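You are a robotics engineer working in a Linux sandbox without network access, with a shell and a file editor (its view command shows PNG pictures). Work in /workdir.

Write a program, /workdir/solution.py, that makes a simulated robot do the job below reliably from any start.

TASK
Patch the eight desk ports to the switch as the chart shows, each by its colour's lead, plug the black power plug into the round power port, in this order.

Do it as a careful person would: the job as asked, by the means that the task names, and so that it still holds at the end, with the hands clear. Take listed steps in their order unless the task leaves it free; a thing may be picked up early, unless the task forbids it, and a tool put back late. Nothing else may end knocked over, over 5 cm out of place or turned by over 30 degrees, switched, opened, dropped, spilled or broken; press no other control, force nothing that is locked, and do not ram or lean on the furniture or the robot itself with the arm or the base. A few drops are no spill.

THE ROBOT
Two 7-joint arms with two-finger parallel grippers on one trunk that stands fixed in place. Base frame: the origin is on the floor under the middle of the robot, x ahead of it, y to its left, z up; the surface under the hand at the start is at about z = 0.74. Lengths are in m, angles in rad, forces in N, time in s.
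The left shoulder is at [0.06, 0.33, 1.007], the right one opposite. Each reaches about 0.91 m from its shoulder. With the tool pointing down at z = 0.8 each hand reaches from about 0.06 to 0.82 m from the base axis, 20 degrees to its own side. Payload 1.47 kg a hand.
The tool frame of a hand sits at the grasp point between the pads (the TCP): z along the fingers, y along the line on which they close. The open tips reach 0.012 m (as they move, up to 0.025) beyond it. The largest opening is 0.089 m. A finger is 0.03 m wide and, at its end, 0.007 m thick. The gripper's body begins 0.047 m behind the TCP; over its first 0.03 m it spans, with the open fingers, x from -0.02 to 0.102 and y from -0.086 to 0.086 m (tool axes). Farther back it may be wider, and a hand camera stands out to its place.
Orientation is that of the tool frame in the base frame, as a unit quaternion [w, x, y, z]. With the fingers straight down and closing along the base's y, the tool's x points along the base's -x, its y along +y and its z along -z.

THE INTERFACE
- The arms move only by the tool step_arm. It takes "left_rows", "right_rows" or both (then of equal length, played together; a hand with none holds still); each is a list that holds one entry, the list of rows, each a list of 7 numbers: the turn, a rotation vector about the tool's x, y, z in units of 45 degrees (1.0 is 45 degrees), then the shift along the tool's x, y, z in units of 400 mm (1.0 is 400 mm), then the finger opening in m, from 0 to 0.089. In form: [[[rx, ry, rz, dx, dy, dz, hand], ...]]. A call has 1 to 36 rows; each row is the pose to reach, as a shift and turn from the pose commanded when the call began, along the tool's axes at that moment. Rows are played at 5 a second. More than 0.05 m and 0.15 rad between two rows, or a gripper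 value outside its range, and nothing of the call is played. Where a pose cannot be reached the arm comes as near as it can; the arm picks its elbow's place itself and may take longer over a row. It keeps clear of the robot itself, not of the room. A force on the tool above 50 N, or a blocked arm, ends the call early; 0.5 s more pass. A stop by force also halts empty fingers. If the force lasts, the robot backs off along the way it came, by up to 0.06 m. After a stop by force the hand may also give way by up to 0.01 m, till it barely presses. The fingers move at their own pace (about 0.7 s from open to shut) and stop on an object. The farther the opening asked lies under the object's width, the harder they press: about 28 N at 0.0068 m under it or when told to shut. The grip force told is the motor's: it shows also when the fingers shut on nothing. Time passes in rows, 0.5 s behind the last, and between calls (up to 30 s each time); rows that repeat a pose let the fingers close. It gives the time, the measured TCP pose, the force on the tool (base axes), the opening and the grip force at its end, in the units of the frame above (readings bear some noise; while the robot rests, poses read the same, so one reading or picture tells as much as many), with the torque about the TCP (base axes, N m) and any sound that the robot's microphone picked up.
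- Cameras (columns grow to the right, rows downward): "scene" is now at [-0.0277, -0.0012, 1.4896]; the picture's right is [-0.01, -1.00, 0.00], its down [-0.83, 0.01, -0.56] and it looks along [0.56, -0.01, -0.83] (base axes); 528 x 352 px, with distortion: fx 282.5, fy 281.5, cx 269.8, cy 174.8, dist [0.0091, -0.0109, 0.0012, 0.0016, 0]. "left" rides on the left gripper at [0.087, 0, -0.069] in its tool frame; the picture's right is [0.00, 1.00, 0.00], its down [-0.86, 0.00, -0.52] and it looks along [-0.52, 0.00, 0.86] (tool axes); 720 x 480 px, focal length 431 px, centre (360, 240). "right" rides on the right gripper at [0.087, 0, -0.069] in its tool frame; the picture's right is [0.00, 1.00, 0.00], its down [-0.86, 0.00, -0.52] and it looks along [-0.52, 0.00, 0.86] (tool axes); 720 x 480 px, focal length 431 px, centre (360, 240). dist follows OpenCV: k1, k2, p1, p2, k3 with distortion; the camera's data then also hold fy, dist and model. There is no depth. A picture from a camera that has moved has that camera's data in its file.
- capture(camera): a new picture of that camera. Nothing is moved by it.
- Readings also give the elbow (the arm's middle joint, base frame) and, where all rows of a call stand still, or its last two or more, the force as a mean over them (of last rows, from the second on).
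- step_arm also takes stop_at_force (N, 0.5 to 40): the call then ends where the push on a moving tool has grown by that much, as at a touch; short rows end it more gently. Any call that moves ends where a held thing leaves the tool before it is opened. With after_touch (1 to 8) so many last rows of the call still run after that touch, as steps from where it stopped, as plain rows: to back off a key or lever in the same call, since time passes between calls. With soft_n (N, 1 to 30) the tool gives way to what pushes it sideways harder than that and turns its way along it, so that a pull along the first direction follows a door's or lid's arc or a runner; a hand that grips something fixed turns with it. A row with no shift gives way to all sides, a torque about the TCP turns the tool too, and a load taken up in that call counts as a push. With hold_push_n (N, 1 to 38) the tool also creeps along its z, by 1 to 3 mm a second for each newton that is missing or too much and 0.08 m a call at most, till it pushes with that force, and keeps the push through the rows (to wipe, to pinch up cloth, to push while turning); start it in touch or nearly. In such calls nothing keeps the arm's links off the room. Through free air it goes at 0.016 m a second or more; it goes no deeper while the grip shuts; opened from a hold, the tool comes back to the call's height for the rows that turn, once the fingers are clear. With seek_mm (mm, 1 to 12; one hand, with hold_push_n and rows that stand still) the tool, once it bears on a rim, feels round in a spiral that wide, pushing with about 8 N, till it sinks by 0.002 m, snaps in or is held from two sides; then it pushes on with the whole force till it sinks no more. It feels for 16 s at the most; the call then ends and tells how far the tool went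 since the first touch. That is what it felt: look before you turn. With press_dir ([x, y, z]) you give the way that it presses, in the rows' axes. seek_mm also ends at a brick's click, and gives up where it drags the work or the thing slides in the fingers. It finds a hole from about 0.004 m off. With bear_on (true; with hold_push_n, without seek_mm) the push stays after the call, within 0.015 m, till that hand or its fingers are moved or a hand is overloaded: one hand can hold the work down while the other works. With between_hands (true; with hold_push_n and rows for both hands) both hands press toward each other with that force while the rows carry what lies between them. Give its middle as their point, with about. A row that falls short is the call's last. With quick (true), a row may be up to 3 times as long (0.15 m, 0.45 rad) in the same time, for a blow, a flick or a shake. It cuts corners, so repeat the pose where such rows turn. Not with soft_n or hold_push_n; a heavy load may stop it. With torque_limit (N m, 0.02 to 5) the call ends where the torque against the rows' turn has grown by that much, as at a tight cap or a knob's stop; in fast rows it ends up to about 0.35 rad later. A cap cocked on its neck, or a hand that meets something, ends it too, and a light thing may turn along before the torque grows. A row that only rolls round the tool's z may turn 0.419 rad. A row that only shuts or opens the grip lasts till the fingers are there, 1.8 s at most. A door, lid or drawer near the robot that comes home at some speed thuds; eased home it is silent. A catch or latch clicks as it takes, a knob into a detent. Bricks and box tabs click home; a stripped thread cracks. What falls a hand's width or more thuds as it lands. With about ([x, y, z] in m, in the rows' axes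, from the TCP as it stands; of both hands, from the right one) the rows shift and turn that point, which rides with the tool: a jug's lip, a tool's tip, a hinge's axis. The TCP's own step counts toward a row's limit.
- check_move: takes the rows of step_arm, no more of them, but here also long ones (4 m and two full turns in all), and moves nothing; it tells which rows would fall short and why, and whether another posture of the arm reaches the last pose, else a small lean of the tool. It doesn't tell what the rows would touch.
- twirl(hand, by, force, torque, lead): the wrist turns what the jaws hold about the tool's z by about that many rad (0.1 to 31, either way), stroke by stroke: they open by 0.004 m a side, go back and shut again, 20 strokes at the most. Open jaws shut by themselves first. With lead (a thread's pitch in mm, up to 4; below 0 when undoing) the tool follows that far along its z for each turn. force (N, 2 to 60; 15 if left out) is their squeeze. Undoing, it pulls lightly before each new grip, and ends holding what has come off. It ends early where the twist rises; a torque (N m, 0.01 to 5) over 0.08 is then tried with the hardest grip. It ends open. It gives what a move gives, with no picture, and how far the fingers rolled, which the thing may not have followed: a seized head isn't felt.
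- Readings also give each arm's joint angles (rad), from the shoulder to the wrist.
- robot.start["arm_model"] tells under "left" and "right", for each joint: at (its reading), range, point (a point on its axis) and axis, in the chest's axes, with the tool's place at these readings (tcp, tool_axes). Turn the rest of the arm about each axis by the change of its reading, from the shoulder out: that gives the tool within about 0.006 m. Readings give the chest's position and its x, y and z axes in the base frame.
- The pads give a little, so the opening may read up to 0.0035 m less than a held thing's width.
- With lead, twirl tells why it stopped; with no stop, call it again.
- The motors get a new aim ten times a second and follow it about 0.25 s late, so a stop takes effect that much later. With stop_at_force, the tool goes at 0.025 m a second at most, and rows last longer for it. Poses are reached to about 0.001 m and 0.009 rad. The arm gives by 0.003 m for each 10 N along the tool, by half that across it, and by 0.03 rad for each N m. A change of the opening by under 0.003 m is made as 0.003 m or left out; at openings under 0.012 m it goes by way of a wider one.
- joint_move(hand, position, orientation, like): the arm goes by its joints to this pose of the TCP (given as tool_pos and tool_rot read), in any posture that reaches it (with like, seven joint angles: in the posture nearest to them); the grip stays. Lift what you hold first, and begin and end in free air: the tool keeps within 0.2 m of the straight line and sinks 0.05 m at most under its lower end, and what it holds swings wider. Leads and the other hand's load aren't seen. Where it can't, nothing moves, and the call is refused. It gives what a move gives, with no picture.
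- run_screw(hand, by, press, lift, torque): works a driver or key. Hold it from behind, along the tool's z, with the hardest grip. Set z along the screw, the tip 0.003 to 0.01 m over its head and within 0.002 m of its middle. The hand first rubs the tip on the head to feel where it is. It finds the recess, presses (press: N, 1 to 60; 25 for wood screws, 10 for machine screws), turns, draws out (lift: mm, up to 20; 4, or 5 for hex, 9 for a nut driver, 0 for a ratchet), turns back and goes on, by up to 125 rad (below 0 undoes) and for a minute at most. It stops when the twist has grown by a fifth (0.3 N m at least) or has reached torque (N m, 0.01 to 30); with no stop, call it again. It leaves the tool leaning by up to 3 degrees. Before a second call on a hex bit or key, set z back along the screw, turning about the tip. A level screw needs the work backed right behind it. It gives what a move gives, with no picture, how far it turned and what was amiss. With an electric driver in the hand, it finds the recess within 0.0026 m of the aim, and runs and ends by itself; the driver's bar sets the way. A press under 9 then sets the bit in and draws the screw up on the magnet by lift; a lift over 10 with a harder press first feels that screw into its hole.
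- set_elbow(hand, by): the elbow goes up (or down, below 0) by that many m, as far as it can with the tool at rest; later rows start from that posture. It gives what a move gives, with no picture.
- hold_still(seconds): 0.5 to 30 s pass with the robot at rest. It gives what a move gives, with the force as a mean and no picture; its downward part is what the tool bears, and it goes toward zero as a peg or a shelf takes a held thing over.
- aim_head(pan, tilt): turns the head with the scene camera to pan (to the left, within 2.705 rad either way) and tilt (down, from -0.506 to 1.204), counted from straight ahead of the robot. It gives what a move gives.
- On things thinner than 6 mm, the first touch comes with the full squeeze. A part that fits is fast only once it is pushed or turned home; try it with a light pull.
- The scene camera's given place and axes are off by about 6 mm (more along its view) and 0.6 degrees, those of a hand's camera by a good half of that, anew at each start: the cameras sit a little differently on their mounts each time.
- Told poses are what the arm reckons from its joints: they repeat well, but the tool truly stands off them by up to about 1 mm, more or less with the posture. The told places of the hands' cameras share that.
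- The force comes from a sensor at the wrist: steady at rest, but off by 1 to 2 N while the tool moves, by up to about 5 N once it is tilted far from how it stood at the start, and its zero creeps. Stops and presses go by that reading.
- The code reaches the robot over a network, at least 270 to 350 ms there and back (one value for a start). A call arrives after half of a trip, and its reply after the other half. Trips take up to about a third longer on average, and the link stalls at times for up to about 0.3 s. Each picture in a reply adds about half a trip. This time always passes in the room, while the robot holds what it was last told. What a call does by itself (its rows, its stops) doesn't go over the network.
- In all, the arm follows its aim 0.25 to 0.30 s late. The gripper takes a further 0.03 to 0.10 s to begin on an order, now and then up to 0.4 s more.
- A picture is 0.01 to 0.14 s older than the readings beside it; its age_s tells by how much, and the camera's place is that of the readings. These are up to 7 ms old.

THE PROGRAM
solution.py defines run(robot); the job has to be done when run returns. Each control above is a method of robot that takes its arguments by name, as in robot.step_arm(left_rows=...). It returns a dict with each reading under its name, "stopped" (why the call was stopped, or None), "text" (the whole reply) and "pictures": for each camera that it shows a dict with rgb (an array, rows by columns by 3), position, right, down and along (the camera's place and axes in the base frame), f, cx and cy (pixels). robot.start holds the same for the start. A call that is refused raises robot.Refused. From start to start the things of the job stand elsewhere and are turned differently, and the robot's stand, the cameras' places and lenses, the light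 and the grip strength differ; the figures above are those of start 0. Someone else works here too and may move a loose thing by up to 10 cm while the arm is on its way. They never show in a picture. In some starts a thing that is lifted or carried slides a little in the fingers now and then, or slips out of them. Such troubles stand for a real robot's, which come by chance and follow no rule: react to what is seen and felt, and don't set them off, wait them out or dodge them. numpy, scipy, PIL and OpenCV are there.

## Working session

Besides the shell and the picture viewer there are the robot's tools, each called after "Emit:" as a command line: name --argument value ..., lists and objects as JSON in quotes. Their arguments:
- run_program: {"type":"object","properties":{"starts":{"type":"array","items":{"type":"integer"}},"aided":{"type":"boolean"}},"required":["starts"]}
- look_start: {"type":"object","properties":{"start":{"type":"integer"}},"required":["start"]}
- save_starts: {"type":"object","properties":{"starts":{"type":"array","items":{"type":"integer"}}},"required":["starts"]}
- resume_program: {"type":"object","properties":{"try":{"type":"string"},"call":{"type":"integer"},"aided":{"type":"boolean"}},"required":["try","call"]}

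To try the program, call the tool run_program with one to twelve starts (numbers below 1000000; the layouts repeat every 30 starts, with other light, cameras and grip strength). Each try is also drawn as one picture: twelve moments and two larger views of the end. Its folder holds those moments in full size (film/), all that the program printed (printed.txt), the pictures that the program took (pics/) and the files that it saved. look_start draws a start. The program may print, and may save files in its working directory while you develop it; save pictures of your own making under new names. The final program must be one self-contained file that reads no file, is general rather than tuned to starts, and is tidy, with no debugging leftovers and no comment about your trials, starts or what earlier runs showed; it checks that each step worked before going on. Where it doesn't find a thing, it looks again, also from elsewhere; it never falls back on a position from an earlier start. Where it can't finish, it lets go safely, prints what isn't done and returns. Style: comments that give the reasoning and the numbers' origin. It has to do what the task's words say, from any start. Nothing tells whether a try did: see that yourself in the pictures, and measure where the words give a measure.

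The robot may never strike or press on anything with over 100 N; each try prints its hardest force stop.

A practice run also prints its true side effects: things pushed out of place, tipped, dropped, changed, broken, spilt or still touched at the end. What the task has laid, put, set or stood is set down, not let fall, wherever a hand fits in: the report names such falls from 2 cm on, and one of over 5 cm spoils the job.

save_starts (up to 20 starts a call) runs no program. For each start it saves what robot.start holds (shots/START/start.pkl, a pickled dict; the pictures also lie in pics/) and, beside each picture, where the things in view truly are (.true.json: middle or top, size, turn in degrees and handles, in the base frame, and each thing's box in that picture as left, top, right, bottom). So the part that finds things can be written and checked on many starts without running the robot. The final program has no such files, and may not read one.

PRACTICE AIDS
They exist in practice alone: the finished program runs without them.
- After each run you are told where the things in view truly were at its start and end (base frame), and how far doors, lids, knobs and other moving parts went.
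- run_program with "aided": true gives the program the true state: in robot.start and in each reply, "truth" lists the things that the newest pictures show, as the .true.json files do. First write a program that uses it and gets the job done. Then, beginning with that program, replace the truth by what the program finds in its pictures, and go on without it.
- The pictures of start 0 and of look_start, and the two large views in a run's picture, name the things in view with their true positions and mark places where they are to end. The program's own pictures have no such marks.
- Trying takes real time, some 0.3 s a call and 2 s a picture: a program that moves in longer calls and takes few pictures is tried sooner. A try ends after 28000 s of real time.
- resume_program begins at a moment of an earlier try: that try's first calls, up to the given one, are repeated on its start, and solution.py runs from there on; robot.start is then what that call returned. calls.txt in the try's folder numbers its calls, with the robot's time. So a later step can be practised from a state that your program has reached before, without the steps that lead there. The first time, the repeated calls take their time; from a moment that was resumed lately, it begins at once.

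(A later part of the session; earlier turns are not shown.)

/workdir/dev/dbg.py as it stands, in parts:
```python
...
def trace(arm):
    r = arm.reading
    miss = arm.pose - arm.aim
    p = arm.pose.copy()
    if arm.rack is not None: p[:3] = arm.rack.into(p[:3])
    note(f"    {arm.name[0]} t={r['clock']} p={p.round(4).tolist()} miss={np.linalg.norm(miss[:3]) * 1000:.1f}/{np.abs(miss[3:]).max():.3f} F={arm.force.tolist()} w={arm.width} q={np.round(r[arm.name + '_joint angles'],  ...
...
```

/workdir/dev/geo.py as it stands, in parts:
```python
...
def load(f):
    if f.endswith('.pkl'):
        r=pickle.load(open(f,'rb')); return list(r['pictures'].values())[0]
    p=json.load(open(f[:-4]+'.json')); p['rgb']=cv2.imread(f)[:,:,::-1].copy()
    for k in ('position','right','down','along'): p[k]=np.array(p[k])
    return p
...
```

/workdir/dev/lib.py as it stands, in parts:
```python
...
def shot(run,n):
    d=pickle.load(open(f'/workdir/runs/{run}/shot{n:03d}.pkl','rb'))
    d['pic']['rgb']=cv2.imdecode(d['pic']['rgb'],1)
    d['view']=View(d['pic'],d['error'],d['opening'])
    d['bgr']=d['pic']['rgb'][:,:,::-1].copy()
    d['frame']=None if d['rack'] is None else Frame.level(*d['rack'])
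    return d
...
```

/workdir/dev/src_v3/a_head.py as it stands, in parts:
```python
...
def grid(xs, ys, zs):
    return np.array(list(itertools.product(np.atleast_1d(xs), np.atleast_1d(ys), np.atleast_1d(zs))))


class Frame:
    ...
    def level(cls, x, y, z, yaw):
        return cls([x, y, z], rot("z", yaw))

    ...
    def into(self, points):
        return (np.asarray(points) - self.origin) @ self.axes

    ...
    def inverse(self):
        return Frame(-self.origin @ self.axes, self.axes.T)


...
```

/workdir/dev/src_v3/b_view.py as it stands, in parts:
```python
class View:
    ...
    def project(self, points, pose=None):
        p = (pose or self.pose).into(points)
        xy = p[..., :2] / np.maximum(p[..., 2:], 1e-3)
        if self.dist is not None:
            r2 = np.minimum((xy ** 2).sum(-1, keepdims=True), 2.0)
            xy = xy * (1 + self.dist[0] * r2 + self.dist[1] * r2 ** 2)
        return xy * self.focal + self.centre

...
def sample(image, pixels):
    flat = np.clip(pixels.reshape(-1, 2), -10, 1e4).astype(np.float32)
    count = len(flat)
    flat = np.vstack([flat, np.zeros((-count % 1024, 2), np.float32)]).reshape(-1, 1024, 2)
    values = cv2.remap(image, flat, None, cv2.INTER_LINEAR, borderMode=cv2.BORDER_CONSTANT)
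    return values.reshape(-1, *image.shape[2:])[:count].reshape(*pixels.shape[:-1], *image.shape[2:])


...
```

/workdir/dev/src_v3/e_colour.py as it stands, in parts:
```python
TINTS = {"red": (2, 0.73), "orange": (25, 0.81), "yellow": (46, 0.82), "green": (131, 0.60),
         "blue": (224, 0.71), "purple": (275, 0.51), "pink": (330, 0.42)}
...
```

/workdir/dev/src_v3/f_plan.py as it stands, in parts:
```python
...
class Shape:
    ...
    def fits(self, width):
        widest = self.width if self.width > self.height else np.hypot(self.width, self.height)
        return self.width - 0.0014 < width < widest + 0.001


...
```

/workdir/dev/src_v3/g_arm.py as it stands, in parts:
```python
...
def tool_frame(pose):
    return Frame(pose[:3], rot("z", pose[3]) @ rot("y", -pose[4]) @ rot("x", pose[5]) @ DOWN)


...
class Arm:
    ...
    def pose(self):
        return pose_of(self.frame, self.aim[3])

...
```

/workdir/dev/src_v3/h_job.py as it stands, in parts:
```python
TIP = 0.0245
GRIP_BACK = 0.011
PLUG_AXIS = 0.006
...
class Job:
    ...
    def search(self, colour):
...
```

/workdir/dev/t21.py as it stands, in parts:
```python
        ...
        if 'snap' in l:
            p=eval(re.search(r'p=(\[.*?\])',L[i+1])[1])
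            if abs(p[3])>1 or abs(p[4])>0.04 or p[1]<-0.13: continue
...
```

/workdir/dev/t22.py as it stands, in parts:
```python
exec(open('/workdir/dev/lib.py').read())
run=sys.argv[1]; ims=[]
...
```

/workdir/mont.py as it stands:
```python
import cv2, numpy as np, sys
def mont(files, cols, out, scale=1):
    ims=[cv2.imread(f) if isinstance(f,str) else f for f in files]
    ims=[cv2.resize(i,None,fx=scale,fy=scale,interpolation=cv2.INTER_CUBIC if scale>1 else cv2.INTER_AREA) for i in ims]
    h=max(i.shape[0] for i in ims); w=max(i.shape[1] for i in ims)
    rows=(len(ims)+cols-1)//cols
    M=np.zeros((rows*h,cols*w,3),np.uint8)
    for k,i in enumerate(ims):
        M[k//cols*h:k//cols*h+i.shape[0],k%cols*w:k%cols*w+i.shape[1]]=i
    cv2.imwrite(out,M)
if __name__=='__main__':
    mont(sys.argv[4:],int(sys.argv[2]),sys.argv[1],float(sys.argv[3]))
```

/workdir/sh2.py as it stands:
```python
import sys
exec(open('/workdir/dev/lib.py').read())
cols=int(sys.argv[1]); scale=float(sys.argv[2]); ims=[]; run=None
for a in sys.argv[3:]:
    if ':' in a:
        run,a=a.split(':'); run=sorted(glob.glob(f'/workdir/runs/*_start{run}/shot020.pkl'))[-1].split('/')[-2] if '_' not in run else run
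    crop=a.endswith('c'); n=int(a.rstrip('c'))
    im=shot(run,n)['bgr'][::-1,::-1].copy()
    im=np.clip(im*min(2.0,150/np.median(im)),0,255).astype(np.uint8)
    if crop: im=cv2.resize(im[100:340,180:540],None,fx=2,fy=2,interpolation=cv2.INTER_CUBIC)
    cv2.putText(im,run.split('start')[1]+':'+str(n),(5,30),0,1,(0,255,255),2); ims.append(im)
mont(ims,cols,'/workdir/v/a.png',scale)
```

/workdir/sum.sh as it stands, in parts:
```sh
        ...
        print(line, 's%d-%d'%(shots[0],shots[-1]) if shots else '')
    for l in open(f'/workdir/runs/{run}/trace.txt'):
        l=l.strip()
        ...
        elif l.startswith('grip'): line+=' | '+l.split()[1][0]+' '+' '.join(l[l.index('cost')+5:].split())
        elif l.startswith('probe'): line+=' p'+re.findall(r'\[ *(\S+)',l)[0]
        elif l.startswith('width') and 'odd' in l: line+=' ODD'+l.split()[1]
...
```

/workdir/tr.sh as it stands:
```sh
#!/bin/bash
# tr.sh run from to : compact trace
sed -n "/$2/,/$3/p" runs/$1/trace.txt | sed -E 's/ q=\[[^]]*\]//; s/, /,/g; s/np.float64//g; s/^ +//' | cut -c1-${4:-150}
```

View /workdir/v/a.png

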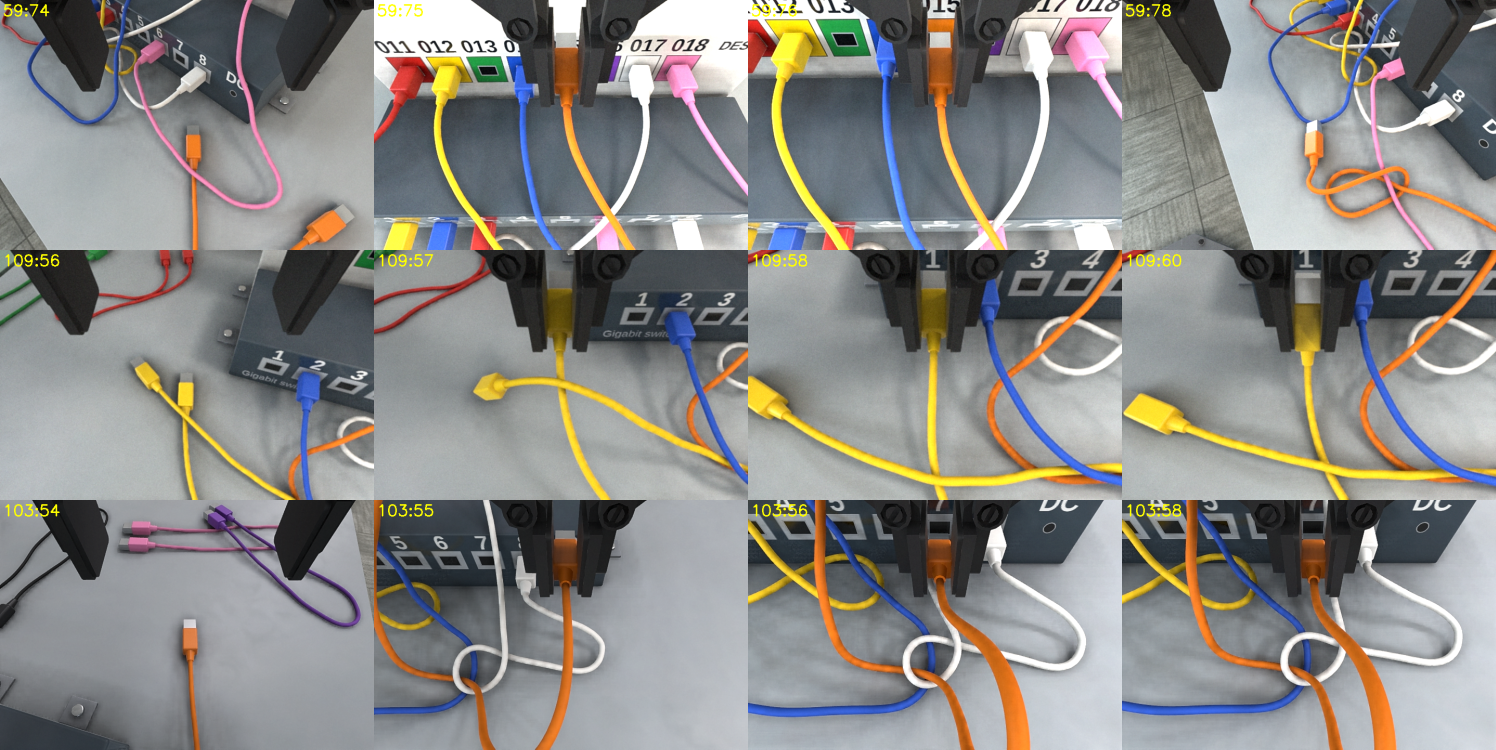

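```bash
cd /workdir && cat dev/lib.py && cat > dev/inhand.py <<'E'
import sys,re
exec(open('/workdir/dev/lib.py').read())
def cases(prefixes):
    """(run, shot, colour, grasp pose (rack), hand, flipped, outcome, probes) for the picture just before each probe"""
    out=[]
    for pre in prefixes:
      for d in sorted(glob.glob(f'/workdir/runs/{pre}*')):
        run=d.split('/')[-1]; L=[l.strip() for l in open(d+'/trace.txt')]
        colour=None; last=None
        for i,l in enumerate(L):
            if l.startswith('=='): colour=l.split()[1]
            if l[:4] in('l t=','r t='): last=np.array(eval(re.search(r'p=(\[.*?\])',l)[1]))
            if l.startswith('width'): grasp=last; width=float(l.split()[1])
            if l.startswith('shot') and i+2<len(L) and L[i+2].startswith('probe 0 0'):
                j=i+1; snap=False; pr=[]
                while j<len(L) and not L[j].startswith(('shot','==')):
                    snap|='snap' in L[j]
                    if L[j].startswith('probe'): pr.append(float(re.findall(r'\[ *(\S+)',L[j])[0]))
                    j+=1
                out.append(dict(run=run,n=int(l.split()[1]),colour=colour,grasp=grasp,at=last,snap=snap,probes=pr,width=width))
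    return out
if __name__=='__main__':
    C=cases(['021']); print(len(C), sum(c['snap'] for c in C))
    rng=np.random.default_rng(0); ims=[]
    for k in rng.choice(len(C),48,replace=False):
        c=C[k]; im=shot(c['run'],c['n'])['bgr'][::-1,::-1][120:330,325:395].copy()
        im=cv2.resize(im,None,fx=1.4,fy=1.4,interpolation=cv2.INTER_CUBIC)
        cv2.putText(im,f"{k}{'' if c['snap'] else 'X'}",(2,14),0,0.5,(0,255,255),1); ims.append(im)
    mont(ims,16,'/workdir/v/a.png',1)
E
python3 dev/inhand.py
```

```text
import glob, pickle, json, sys, time
sys.path.insert(0,'/workdir')
from mont import mont
exec(''.join(open(f).read() for f in sorted(glob.glob('/workdir/src/*.py'))))
np.set_printoptions(precision=4,suppress=True,linewidth=160)
def loadpic(f):
    if f.endswith('.pkl'):
        return list(pickle.load(open(f,'rb'))['pictures'].values())[0]
    p=json.load(open(f[:-4]+'.json')); p['rgb']=cv2.imread(f)[:,:,::-1].copy(); return p
def start(s): return pickle.load(open(f'/workdir/shots/{s}/start.pkl','rb'))
def shot(run,n):
    d=pickle.load(open(f'/workdir/runs/{run}/shot{n:03d}.pkl','rb'))
    d['pic']['rgb']=cv2.imdecode(d['pic']['rgb'],1)
    d['view']=View(d['pic'],d['error'],d['opening'])
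    d['bgr']=d['pic']['rgb'][:,:,::-1].copy()
    d['frame']=None if d['rack'] is None else Frame.level(*d['rack'])
    return d
def startshots(starts=range(30)):
    for s in starts:
        st=start(s); rack=rough_rack(View(st['pictures']['scene']))[1]
        rack=Frame.level(round(rack.origin[0]/0.05+0.15)*0.05,round((rack.origin[1]-0.015)/0.05)*0.05+0.015,TABLE,0)
        for h in ('left','right'):
            t=json.load(open(f'/workdir/shots/{s}/pics/000_{h}.true.json'))['things']
            yield dict(name=f's{s}{h[0]}',view=View(st['pictures'][h],opening=0.089),truth=t,frame=rack,pic=st['pictures'][h],opening=0.089,error=np.zeros(6))
PAL=np.array([[90,90,90],[0,0,255],[0,128,255],[0,255,255],[0,200,0],[255,80,0],[200,0,140],[200,140,255],[255,255,255],[0,0,0]],np.uint8)
def draw(plan,colours=None,labels=False,crop=True):
    im=np.clip(plan.rgb[:,:,::-1]*140,0,255).astype(np.uint8)
    if labels: im=PAL[plan.labels]
    im=np.ascontiguousarray(im); im[~plan.seen]//=2
    for c in colours if colours is not None else LABEL:
        for p in plan.plugs(c):
            q=plan.cells(p.place.out([[-0.013,-0.009,0.006],[0.01,-0.009,0.006],[0.023,0,0.006],[0.01,0.009,0.006],[-0.013,0.009,0.006]]))
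            cv2.polylines(im,[np.round(q*16).astype(np.int32)],True,(255,255,0),1,cv2.LINE_AA,4)
            plan.txt=getattr(plan,'txt',[])+[(q[2],'%s%d'%(c[0],p.score*100))]
    im=im[::-1,::-1].copy()
    for q,t in getattr(plan,'txt',[]): cv2.putText(im,t,(int(im.shape[1]-q[0])-12,int(im.shape[0]-q[1])-3),0,0.35,(0,255,255),1)
    plan.txt=[]
    if crop and plan.seen.any():
        r,c=np.nonzero(plan.seen[::-1,::-1]); im=im[r.min():r.max(),c.min():c.max()]
    return im
230 202
```

View /workdir/v/a.png

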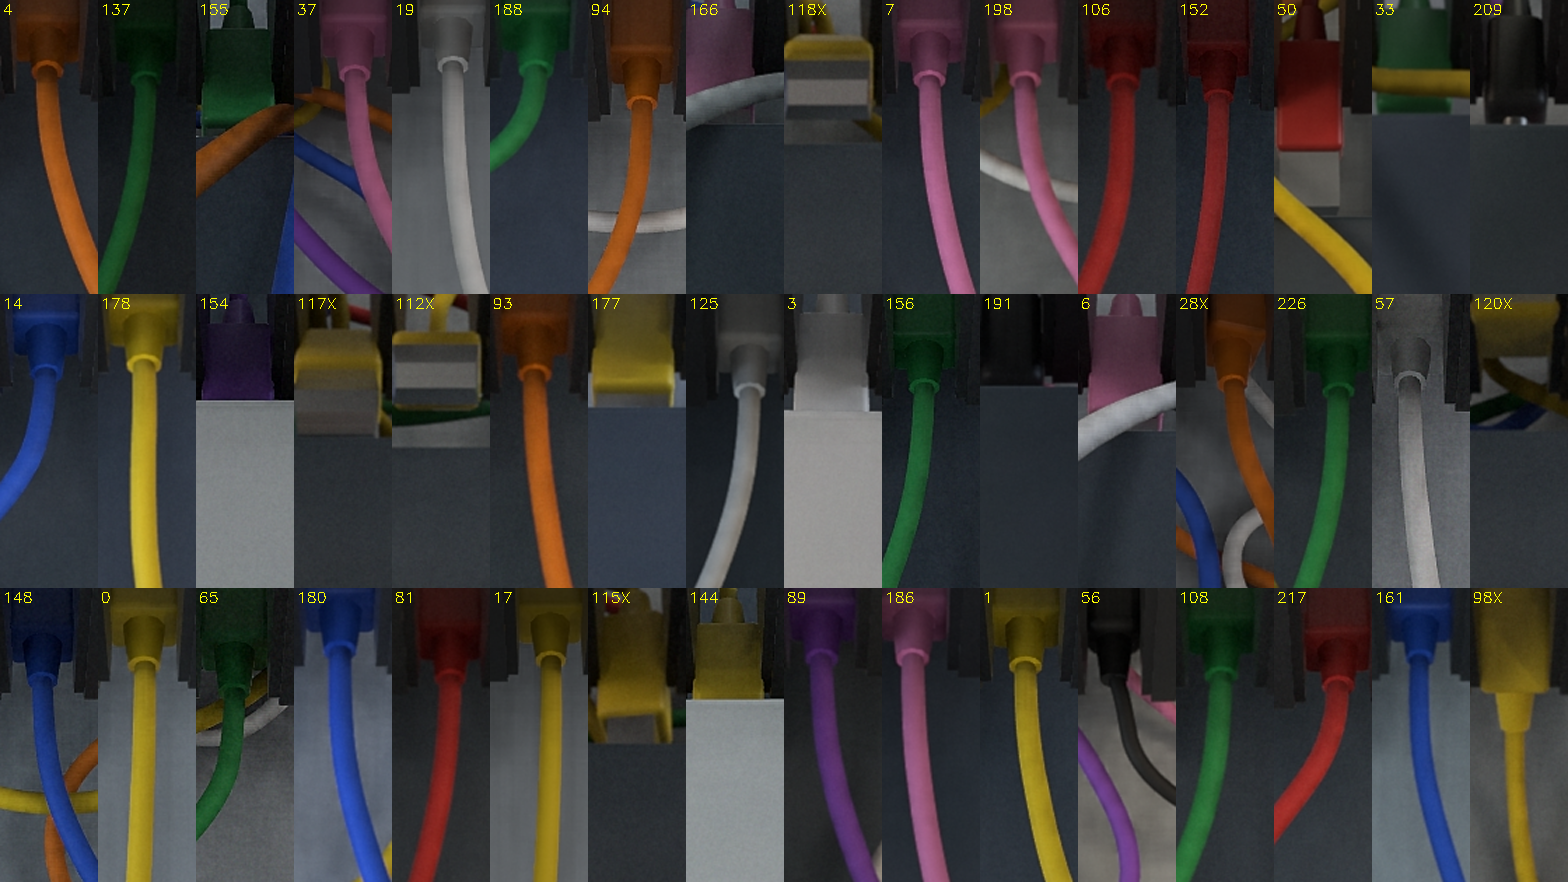

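```bash
cd /workdir && sed -i "s/shot(c\['run'\],c\['n'\])\['bgr'\]\[::-1,::-1\]\[120:330,325:395\].copy()/shot(c['run'],c['n']-1)['bgr'][::-1,::-1]; im=np.clip(im*min(2,120\/np.median(im)),0,255).astype(np.uint8)[50:290,325:395].copy()/; s/fx=1.4,fy=1.4/fx=1.25,fy=1.25/" dev/inhand.py && python3 dev/inhand.py
```

```text
230 202
```

View /workdir/v/a.png

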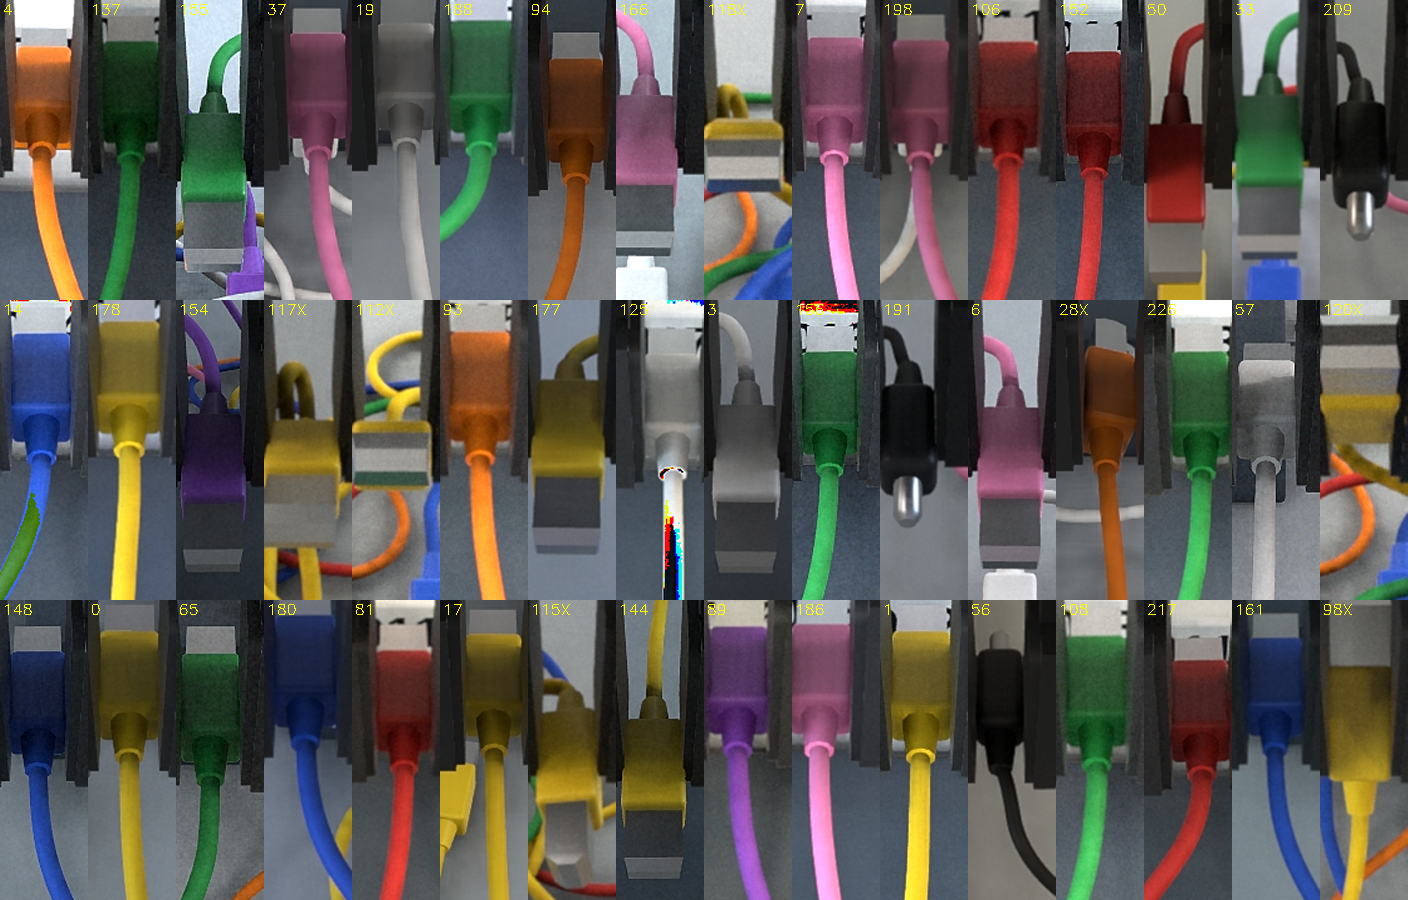

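```bash
cd /workdir && cat > dev/ih2.py <<'E'
exec(open('/workdir/dev/inhand.py').read().split("if __name__")[0])
def prep(c,dn=-1):
    d=shot(c['run'],c['n']+dn); rack=d['frame']; view=d['view']
    g=c['grasp']; flipped=np.cos(c['at'][3])<0
    gt=tool_frame(np.r_[g[:3],0,g[4],0]); s=-1 if flipped else 1
    floor=0.055 if g[2]>0.07 else 0
    tip=gt.out([0,0,TIP]); centre=np.array([tip[0]+s*GRIP_BACK,tip[1],floor+PLUG_AXIS])
    held=gt.inverse()*Frame.level(*centre,np.pi*flipped)
    return view, tool_frame(d['pose'])*held, flipped, d
if __name__=='__main__':
    C=cases(['015','017','021']); out=[]
    for c in C:
        view,plug,flipped,d=prep(c)
        c.update(flipped=flipped,plug=(plug.origin,plug.axes),pic={k:(v[150:480,300:420] if k=='rgb' else v) for k,v in d['pic'].items()},error=d['error'],opening=d['opening'])
    pickle.dump(C,open('/workdir/dev/inhand.pkl','wb')); print(len(C))
E
python3 dev/ih2.py && cat > dev/ih3.py <<'E'
exec(open('/workdir/dev/lib.py').read())
C=pickle.load(open('/workdir/dev/inhand.pkl','rb'))
def viewof(c):
    p=dict(c['pic']); rgb=np.full((480,720,3),np.median(p['rgb'],axis=(0,1)),np.uint8); rgb[150:480,300:420]=p['rgb']; p['rgb']=rgb
    return View(p,c['error'])
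if __name__=='__main__':
  ims=[]
  for fl in (False,True):
    S=[c for c in C if c['snap'] and c['flipped']==fl and c['colour']!='black']
    rows=[]
    for c in S[::max(1,len(S)//150)][:150]:
        v=viewof(c); P=Frame(*c['plug'])
        xs=np.arange(-0.045,0.055,0.0002)
        pts=np.stack(np.broadcast_arrays(xs[:,None],np.array([0.0045,0.0045,0.0,0.0,-0.0045,-0.0045,]),0.006),-1)
        im=sample(v.rgb,v.project(P.out(pts))); im=im*min(2.5,170/np.percentile(im.max(-1),60))
        rows.append(im[:,[0,0,0,1,1,4,4,5,5]])
    im=np.clip(np.hstack(rows),0,255).astype(np.uint8)[:,:,::-1].copy()
    for x in (-0.013,0.010,0.023): cv2.line(im,(0,int((x+0.045)/0.0002)),(im.shape[1],int((x+0.045)/0.0002)),(0,255,255),1)
    ims.append(cv2.resize(im[::-1],(1350,500)))
  cv2.imwrite('/workdir/v/a.png',np.vstack(ims))
E
python3 dev/ih3.py
```

```text
Traceback (most recent call last):
  File "/workdir/dev/ih2.py", line 11, in <module>
    C=cases(['015','017','021']); out=[]
  File "<string>", line 20, in cases
UnboundLocalError: cannot access local variable 'grasp' where it is not associated with a value
python3.13: can't open file '/workdir/dev/ih3.py': [Errno 2] No such file or directory
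```

View /workdir/v/a.png

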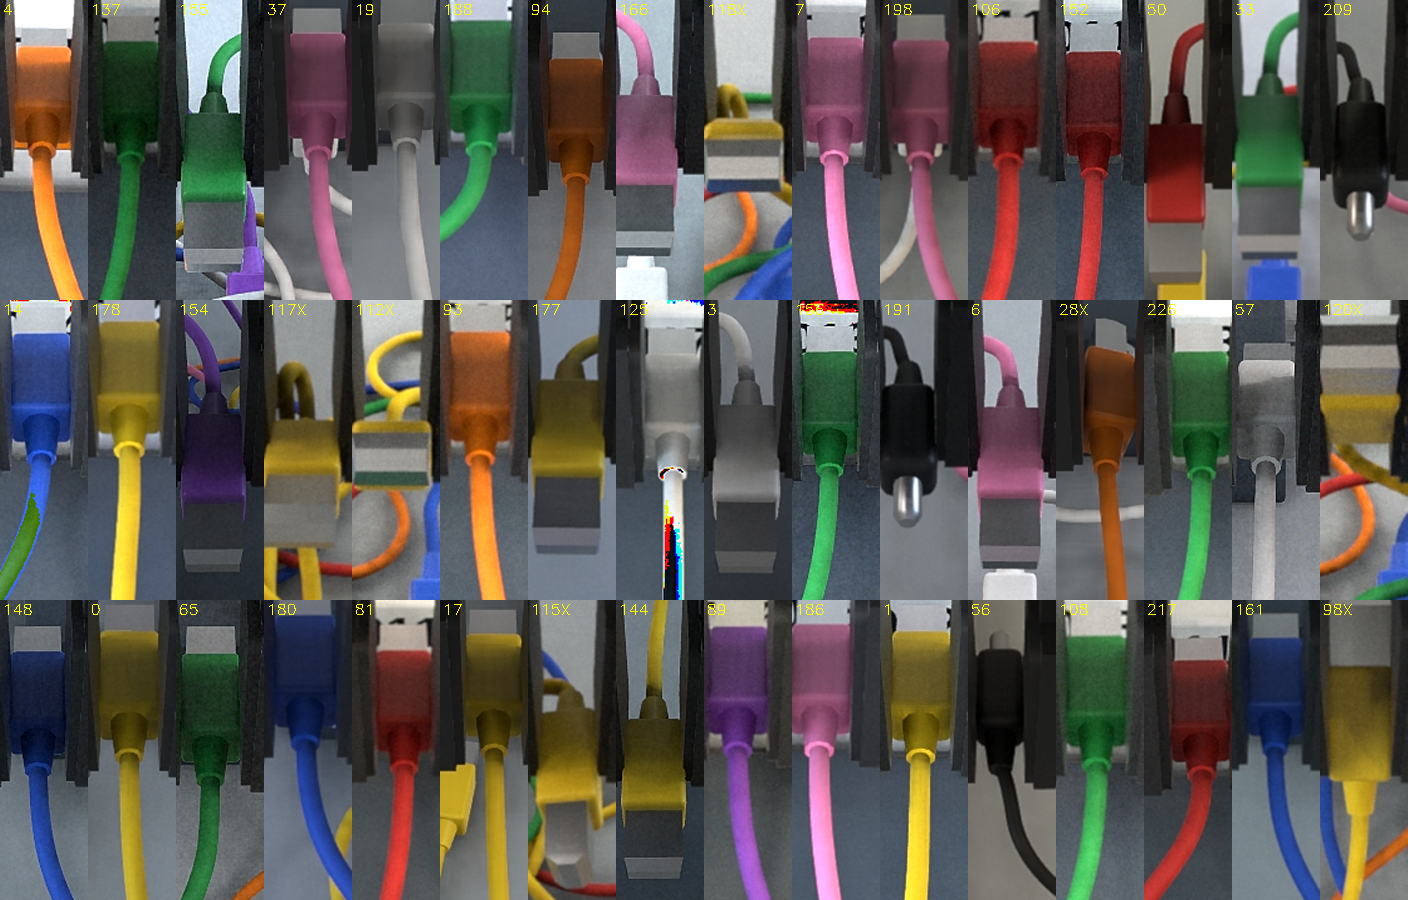

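```bash
cd /workdir && sed -i "s/            if l.startswith('width'): grasp=last; width=float(l.split()\[1\])/            if l[:4] in('l t=','r t='):\n                w=float(re.search(r'w=(\\\\S+)',l)[1])\n                if w<0.0195<=pw: grasp=last; width=w\n                pw=w/; s/colour=None; last=None/colour=None; last=None; pw=1/" dev/inhand.py && python3 dev/ih2.py; cat > dev/ih3.py <<'E'
exec(open('/workdir/dev/lib.py').read())
C=pickle.load(open('/workdir/dev/inhand.pkl','rb'))
def viewof(c):
    p=dict(c['pic']); rgb=np.full((480,720,3),np.median(p['rgb'],axis=(0,1)),np.uint8); rgb[150:480,300:420]=p['rgb']; p['rgb']=rgb
    return View(p,c['error'])
if __name__=='__main__':
  ims=[]
  for fl in (False,True):
    S=[c for c in C if c['snap'] and c['flipped']==fl and c['colour']!='black']
    rows=[]
    for c in S[::max(1,len(S)//150)][:150]:
        v=viewof(c); P=Frame(*c['plug'])
        xs=np.arange(-0.045,0.055,0.0002)
        pts=np.stack(np.broadcast_arrays(xs[:,None],np.array([0.0045,0.0045,0.0,0.0,-0.0045,-0.0045,]),0.006),-1)
        im=sample(v.rgb,v.project(P.out(pts))); im=im*min(2.5,170/np.percentile(im.max(-1),60))
        rows.append(im[:,[0,0,0,1,1,4,4,5,5]])
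    im=np.clip(np.hstack(rows),0,255).astype(np.uint8)[:,:,::-1].copy()
    for x in (-0.013,0.010,0.023): cv2.line(im,(0,int((x+0.045)/0.0002)),(im.shape[1],int((x+0.045)/0.0002)),(0,255,255),1)
    ims.append(cv2.resize(im[::-1],(1350,450)))
  cv2.imwrite('/workdir/v/a.png',np.vstack(ims))
E
python3 dev/ih3.py
```

```text
609
```

View /workdir/v/a.png

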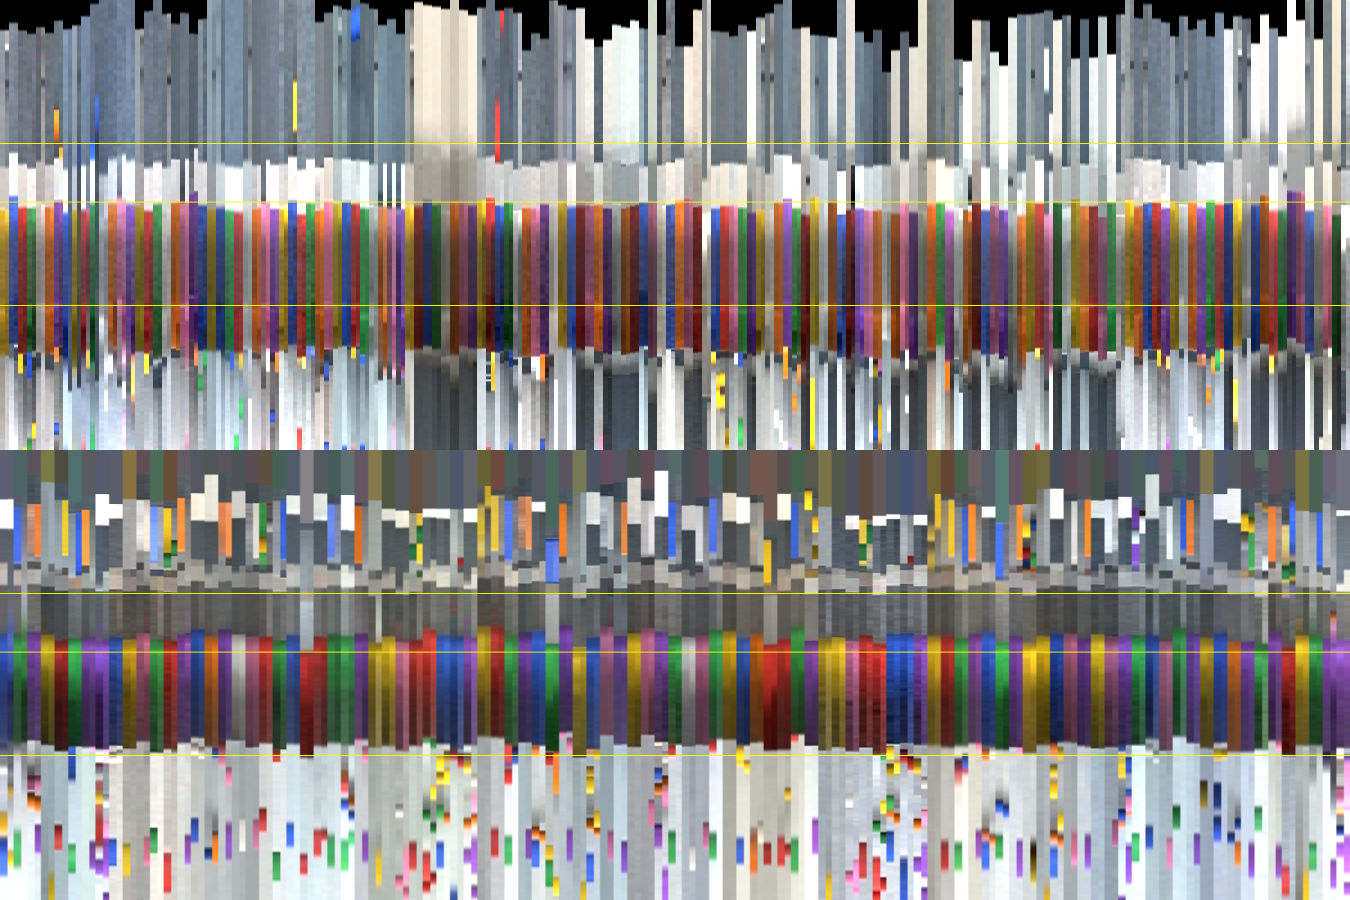

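```bash
cd /workdir && cat > dev/ih4.py <<'E'
exec(open('/workdir/dev/ih3.py').read().split("if __name__")[0])
PIVOT=np.array([-0.0045,0,0.001])
BEHIND=np.array([[-0.0125,0,-0.0055],[0.0095,0,0.0055],[0.023,0,0.004]])
AHEAD=np.array([[-0.0125,0,0.0055],[0.010,0,0.004],[0.023,0,0.004],[0.023,0,-0.004]])
def profile(view,plug,colour):
    col=view.project(plug.origin)[0]; scale=view.focal[0]/view.pose.into(plug.origin)[2]
    cols=np.round(col+scale*np.linspace(-0.0055,0.0055,23)).astype(int)
    strip=cv2.GaussianBlur(view.rgb,(0,0),0.9)[:,cols]
    slope=np.linalg.norm(np.gradient(np.log(strip+8),axis=0),axis=2)
    edge=np.percentile(slope,40,axis=1)
    return edge,strip
def fit(view,plug,colour,dbg=False):
    edge,strip=profile(view,plug,colour)
    edge=edge/(edge+0.05)
    ahead=plug.into(view.pose.origin)[0]>0
    marks=AHEAD if ahead else BEHIND
    cand=grid(np.arange(-0.012,0.00601,0.00025),np.arange(-0.003,0.00301,0.001),np.arange(-0.7,0.701,0.025))
    turns=Rotation.from_euler('y',-cand[:,2:]).as_matrix()
    pts=np.einsum('cij,mj->cmi',turns,marks-PIVOT)+PIVOT+(cand[:,:2]@[[1,0,0],[0,0,1]])[:,None]
    rows=view.project(plug.out(pts))[...,1]
    score=np.interp(rows,np.arange(480),edge).mean(1)
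    if colour in TINTS:
        hue,sat,val=cv2.split(cv2.cvtColor(strip/255,cv2.COLOR_RGB2HSV))
        own=(np.abs((hue-TINTS[colour][0]+180)%360-180)<22)&(sat>0.55*TINTS[colour][1])
        own=np.clip((own.mean(1)-0.55)/0.3,0,1)
        tot=np.r_[0,np.cumsum(own)]; I=lambda r:np.interp(r+0.5,np.arange(481),tot)
        lo,hi=rows[:,:2].min(1),rows[:,:2].max(1)
        near=(I(hi+25)-I(lo-25))
        score+=1.0*((I(hi)-I(lo))/(near+(hi-lo)-(I(hi)-I(lo)))-1)
    prior=0.015*np.abs(cand[:,0])/0.001+0.02*np.abs(cand[:,1])/0.001+0.1*np.abs(cand[:,2])
    k=(score-prior).argmax()
    return cand[k],score[k],rows[k]
if __name__=='__main__':
    for c in C:
        if c['colour']!='black': c['fit']=fit(viewof(c),Frame(*c['plug']),c['colour'])
    pickle.dump([c.get('fit') for c in C],open('/workdir/dev/fits.pkl','wb'))
    for fl in (False,True):
      for white in (False,True):
        S=[c for c in C if 'fit' in c and c['flipped']==fl and (c['colour']=='white')==white and c['snap']]
        if S:
          A=np.array([[*c['fit'][0]*[1000,1000,1],c['fit'][1]] for c in S])
          print(fl,white,len(S)); print(np.percentile(A,[0,2,10,50,90,98,100],axis=0).T.round(2))
    for k,c in enumerate(C):
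        if 'fit' in c and not c['snap']: print(k,c['run'][4:],c['n'],c['colour'],'F'*int(c['flipped']),c['width'],(c['fit'][0]*[1000,1000,1]).round(2),round(c['fit'][1],2),c['probes'][:3])
E
python3 dev/ih4.py
```

```text
False False 342
[[-5.75 -2.79 -1.5  -0.25  0.5   1.25  2.25]
 [-3.   -1.    0.    0.    1.    2.    3.  ]
 [-0.2  -0.1  -0.05  0.    0.1   0.15  0.43]
 [ 0.19  0.49  0.54  0.62  0.69  0.74  0.77]]
False True 60
[[-5.75 -5.36 -4.25 -2.    0.3   1.57  6.  ]
 [-3.   -2.   -1.    0.    0.    1.    2.  ]
 [-0.17 -0.16 -0.1   0.05  0.18  0.25  0.25]
 [ 0.45  0.46  0.53  0.6   0.68  0.71  0.73]]
True False 97
[[-1.   -0.5   0.    1.25  2.75  3.87  5.5 ]
 [-3.   -2.08  0.    0.    0.    1.    2.  ]
 [-0.22 -0.15  0.02  0.05  0.08  0.15  0.45]
 [ 0.46  0.48  0.58  0.63  0.67  0.72  0.82]]
True True 2
[[1.75 1.76 1.8  2.   2.2  2.24 2.25]
 [0.   0.02 0.1  0.5  0.9  0.98 1.  ]
 [0.08 0.08 0.08 0.09 0.1  0.1  0.1 ]
 [0.65 0.65 0.66 0.67 0.68 0.68 0.68]]
6 start33 40 green  0.0135 [-0.25  0.   -0.02] 0.43 [-16.0, -13.1, -10.4]
7 start33 44 green  0.0135 [-1.25  0.   -0.05] 0.72 [-7.3]
18 start34 24 blue  0.0137 [-0.25  1.    0.03] 0.51 [-3.5]
68 start37 19 white  0.0136 [-1.75 -1.   -0.27] 0.56 [-9.6, -9.2, -9.9]
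69 start37 23 white  0.0136 [-2.25  0.   -0.4 ] 0.5 [-8.5, -8.6, -5.8]
70 start37 27 white  0.0136 [-1.25 -1.   -0.3 ] 0.55 [-11.1, -10.7, -8.7]
71 start37 31 white  0.0136 [ 4.    0.   -0.68] 0.56 [-8.4, -8.2, -8.2]
84 start37 92 purple  0.0136 [ 0.75  1.   -0.07] 0.6 [-10.8, -15.8, -16.5]
85 start37 98 purple  0.0136 [ 0.75  0.   -0.07] 0.61 [-13.3, -16.1, -16.2]
86 start37 102 purple  0.0136 [-0.5   2.   -0.15] 0.73 [-8.9, -16.1, -16.7]
116 start39 93 pink  0.0135 [-5.75  0.    0.23] 0.48 [-5.5]
221 start71 85 blue  0.0137 [-1.   0.  -0.1] 0.68 [-6.2]
222 start71 87 blue  0.0137 [-0.75 -1.   -0.05] 0.65 [-4.8]
223 start71 91 blue  0.0137 [ 5.75  0.   -0.57] 0.63 [-6.4]
224 start71 93 blue  0.0137 [ 1.   1.  -0.6] 0.59 [-2.7]
225 start71 99 blue F 0.0132 [-3.75  0.   -0.57] 0.49 [-10.0, -9.2, -8.5]
226 start71 101 blue F 0.0132 [-3.25  1.   -0.57] 0.51 [-7.2]
243 start73 142 orange  0.0136 [-1.    0.   -0.02] 0.63 [-2.3]
246 start74 23 yellow F 0.0134 [ 4.25 -3.   -0.45] 0.33 [-8.7, -5.6]
403 start103 56 orange  0.0136 [ 0.    2.   -0.12] 0.73 [-9.2, -7.8, -8.0]
404 start103 58 orange  0.0136 [ 0.    3.   -0.22] 0.73 [-9.4, -7.7, -7.9]
405 start103 62 orange  0.0136 [0.75 0.   0.03] 0.45 [-9.7, -9.3, -8.3]
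406 start103 64 orange  0.0136 [-2.25  0.    0.13] 0.44 [-8.0, -7.8, -8.4]
407 start103 71 orange  0.0141 [-3.25  0.    0.23] 0.44 [-6.1]
408 start103 73 orange  0.0141 [-7.25  0.   -0.37] 0.52 [-0.1]
476 start109 58 yellow  0.0137 [0.25 2.   0.25] 0.46 [-5.7]
477 start109 60 yellow  0.0137 [-10.75   2.     0.5 ] 0.68 [-0.1]
478 start109 64 yellow  0.0137 [1.25 1.   0.35] 0.61 [0.0]
479 start109 66 yellow  0.0137 [-9.75  3.    0.55] 0.57 [0.0]
480 start109 70 yellow  0.0137 [2.25 1.   0.35] 0.6 [-2.0]
481 start109 72 yellow  0.0137 [-0.25  0.    0.05] 0.26 [0.1]
490 start109 111 yellow F 0.0137 [ 2.25 -1.    0.43] 0.59 [-11.2, -10.3, -10.1]
491 start109 113 yellow F 0.0137 [-4.25  0.    0.68] 0.08 [-6.8]
492 start109 128 yellow  0.0137 [2.25 0.   0.4 ] 0.62 [-0.9]
493 start109 130 yellow  0.0137 [-9.75  2.    0.55] 0.64 [-0.1]
494 start109 139 yellow F 0.0128 [ 0.5   0.   -0.02] 0.55 [-13.2, -13.6, -14.9]
495 start109 141 yellow F 0.0128 [0. 0. 0.] 0.55 [-14.0, -13.6, -14.0]
496 start109 145 yellow F 0.0137 [ 0.75 -1.    0.43] 0.59 [-11.5, -10.4, -9.5]
497 start109 147 yellow F 0.0137 [-0.75  0.    0.7 ] 0.33 [-9.9, -6.9]
498 start109 151 yellow F 0.0137 [ 0.25 -1.    0.7 ] 0.15 [-0.5]
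499 start109 153 yellow F 0.0137 [-4.5   0.    0.43] 0.51 [-0.8]
581 start58 66 blue  0.0131 [0.75 0.   0.1 ] 0.52 [-11.2, -11.4, -12.6]
591 start59 28 yellow F 0.0136 [ 5.5  -3.    0.45] 0.44 [-0.3]
592 start59 30 yellow F 0.0136 [-11.5   1.    0.2] 0.49 [-0.6]
601 start59 76 orange  0.0136 [0.   2.   0.13] 0.56 [-7.3]
602 start59 80 orange  0.0129 [0.75 0.   0.03] 0.53 [-11.0, -11.7, -11.7]
603 start59 84 orange  0.0129 [-1.5   0.    0.13] 0.53 [-9.5, -10.7, -10.5]
```

```bash
cd /workdir && ./tr.sh 021_start59 "== orange 0 907" "== orange 0 988" 135 | grep -v "^plug" | tail -32; grep -n "74\|at [5-9][0-9] N" runs/021_start59/calls.txt | grep -i "force" | head -5; python3 - <<'E'
import re
for i,l in enumerate(open('/workdir/runs/021_start59/trace.txt')):
    m=re.search(r'stopped.*',l)
    if m and re.search(r'(\d\d) N',m[0]) and int(re.search(r'(\d\d) N',m[0])[1])>=45: print(i,re.sub(r' q=\[[^]]*\]','',l.strip())[:260])
E
```

```text
1077 l t=1945.5 p=[-0.0922, -0.0885, 0.1655, 2.4281, 0.1246, 0.0443] miss=95.6/0.082 F=[4.5, 0.2, -11.7] w=0.0164  stopped in row 4 (left hand): the force on the tool passed its limit at 59 N (the readings are from after the stop); the commanded pose is now the mea
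1078 l t=1947.2 p=[-0.0866, -0.0312, 0.1748, 2.2624, 0.1769, 0.0856] miss=550.7/1.062 F=[8.8, -10.0, -35.4] w=0.0164  stopped (left hand): the force on the tool passed its limit at 74 N (the readings are from after the stop); the commanded pose is now the measured 
1080 l t=1950.8 p=[-0.132, -0.0691, 0.1528, 1.0657, 0.1351, 0.1932] miss=136.5/1.066 F=[9.9, 3.8, -9.1] w=0.0875  stopped in row 14 (left hand): the force on the tool passed its limit at 52 N (the readings are from after the stop); the commanded pose is now the mea
1081 l t=1953.2 p=[-0.1323, -0.0537, 0.1606, 1.0843, 0.1603, 0.2536] miss=100.6/0.060 F=[8.2, 1.0, -9.3] w=0.0886  stopped in row 4 (left hand): the force on the tool passed its limit at 64 N (the readings are from after the stop); the commanded pose is now the mea
1082 l t=1954.8 p=[-0.1275, -0.0101, 0.1718, 1.0271, 0.1438, 0.2865] miss=515.9/0.287 F=[-6.0, -10.8, -3.3] w=0.0851  stopped (left hand): the force on the tool passed its limit at 71 N (the readings are from after the stop); the commanded pose is now the measured 
```

```bash
cd /workdir && python3 sh2.py 4 0.52 59:67 68 69 71 72 73 77 85 108 114 145 146
```

```text
(no output)
```

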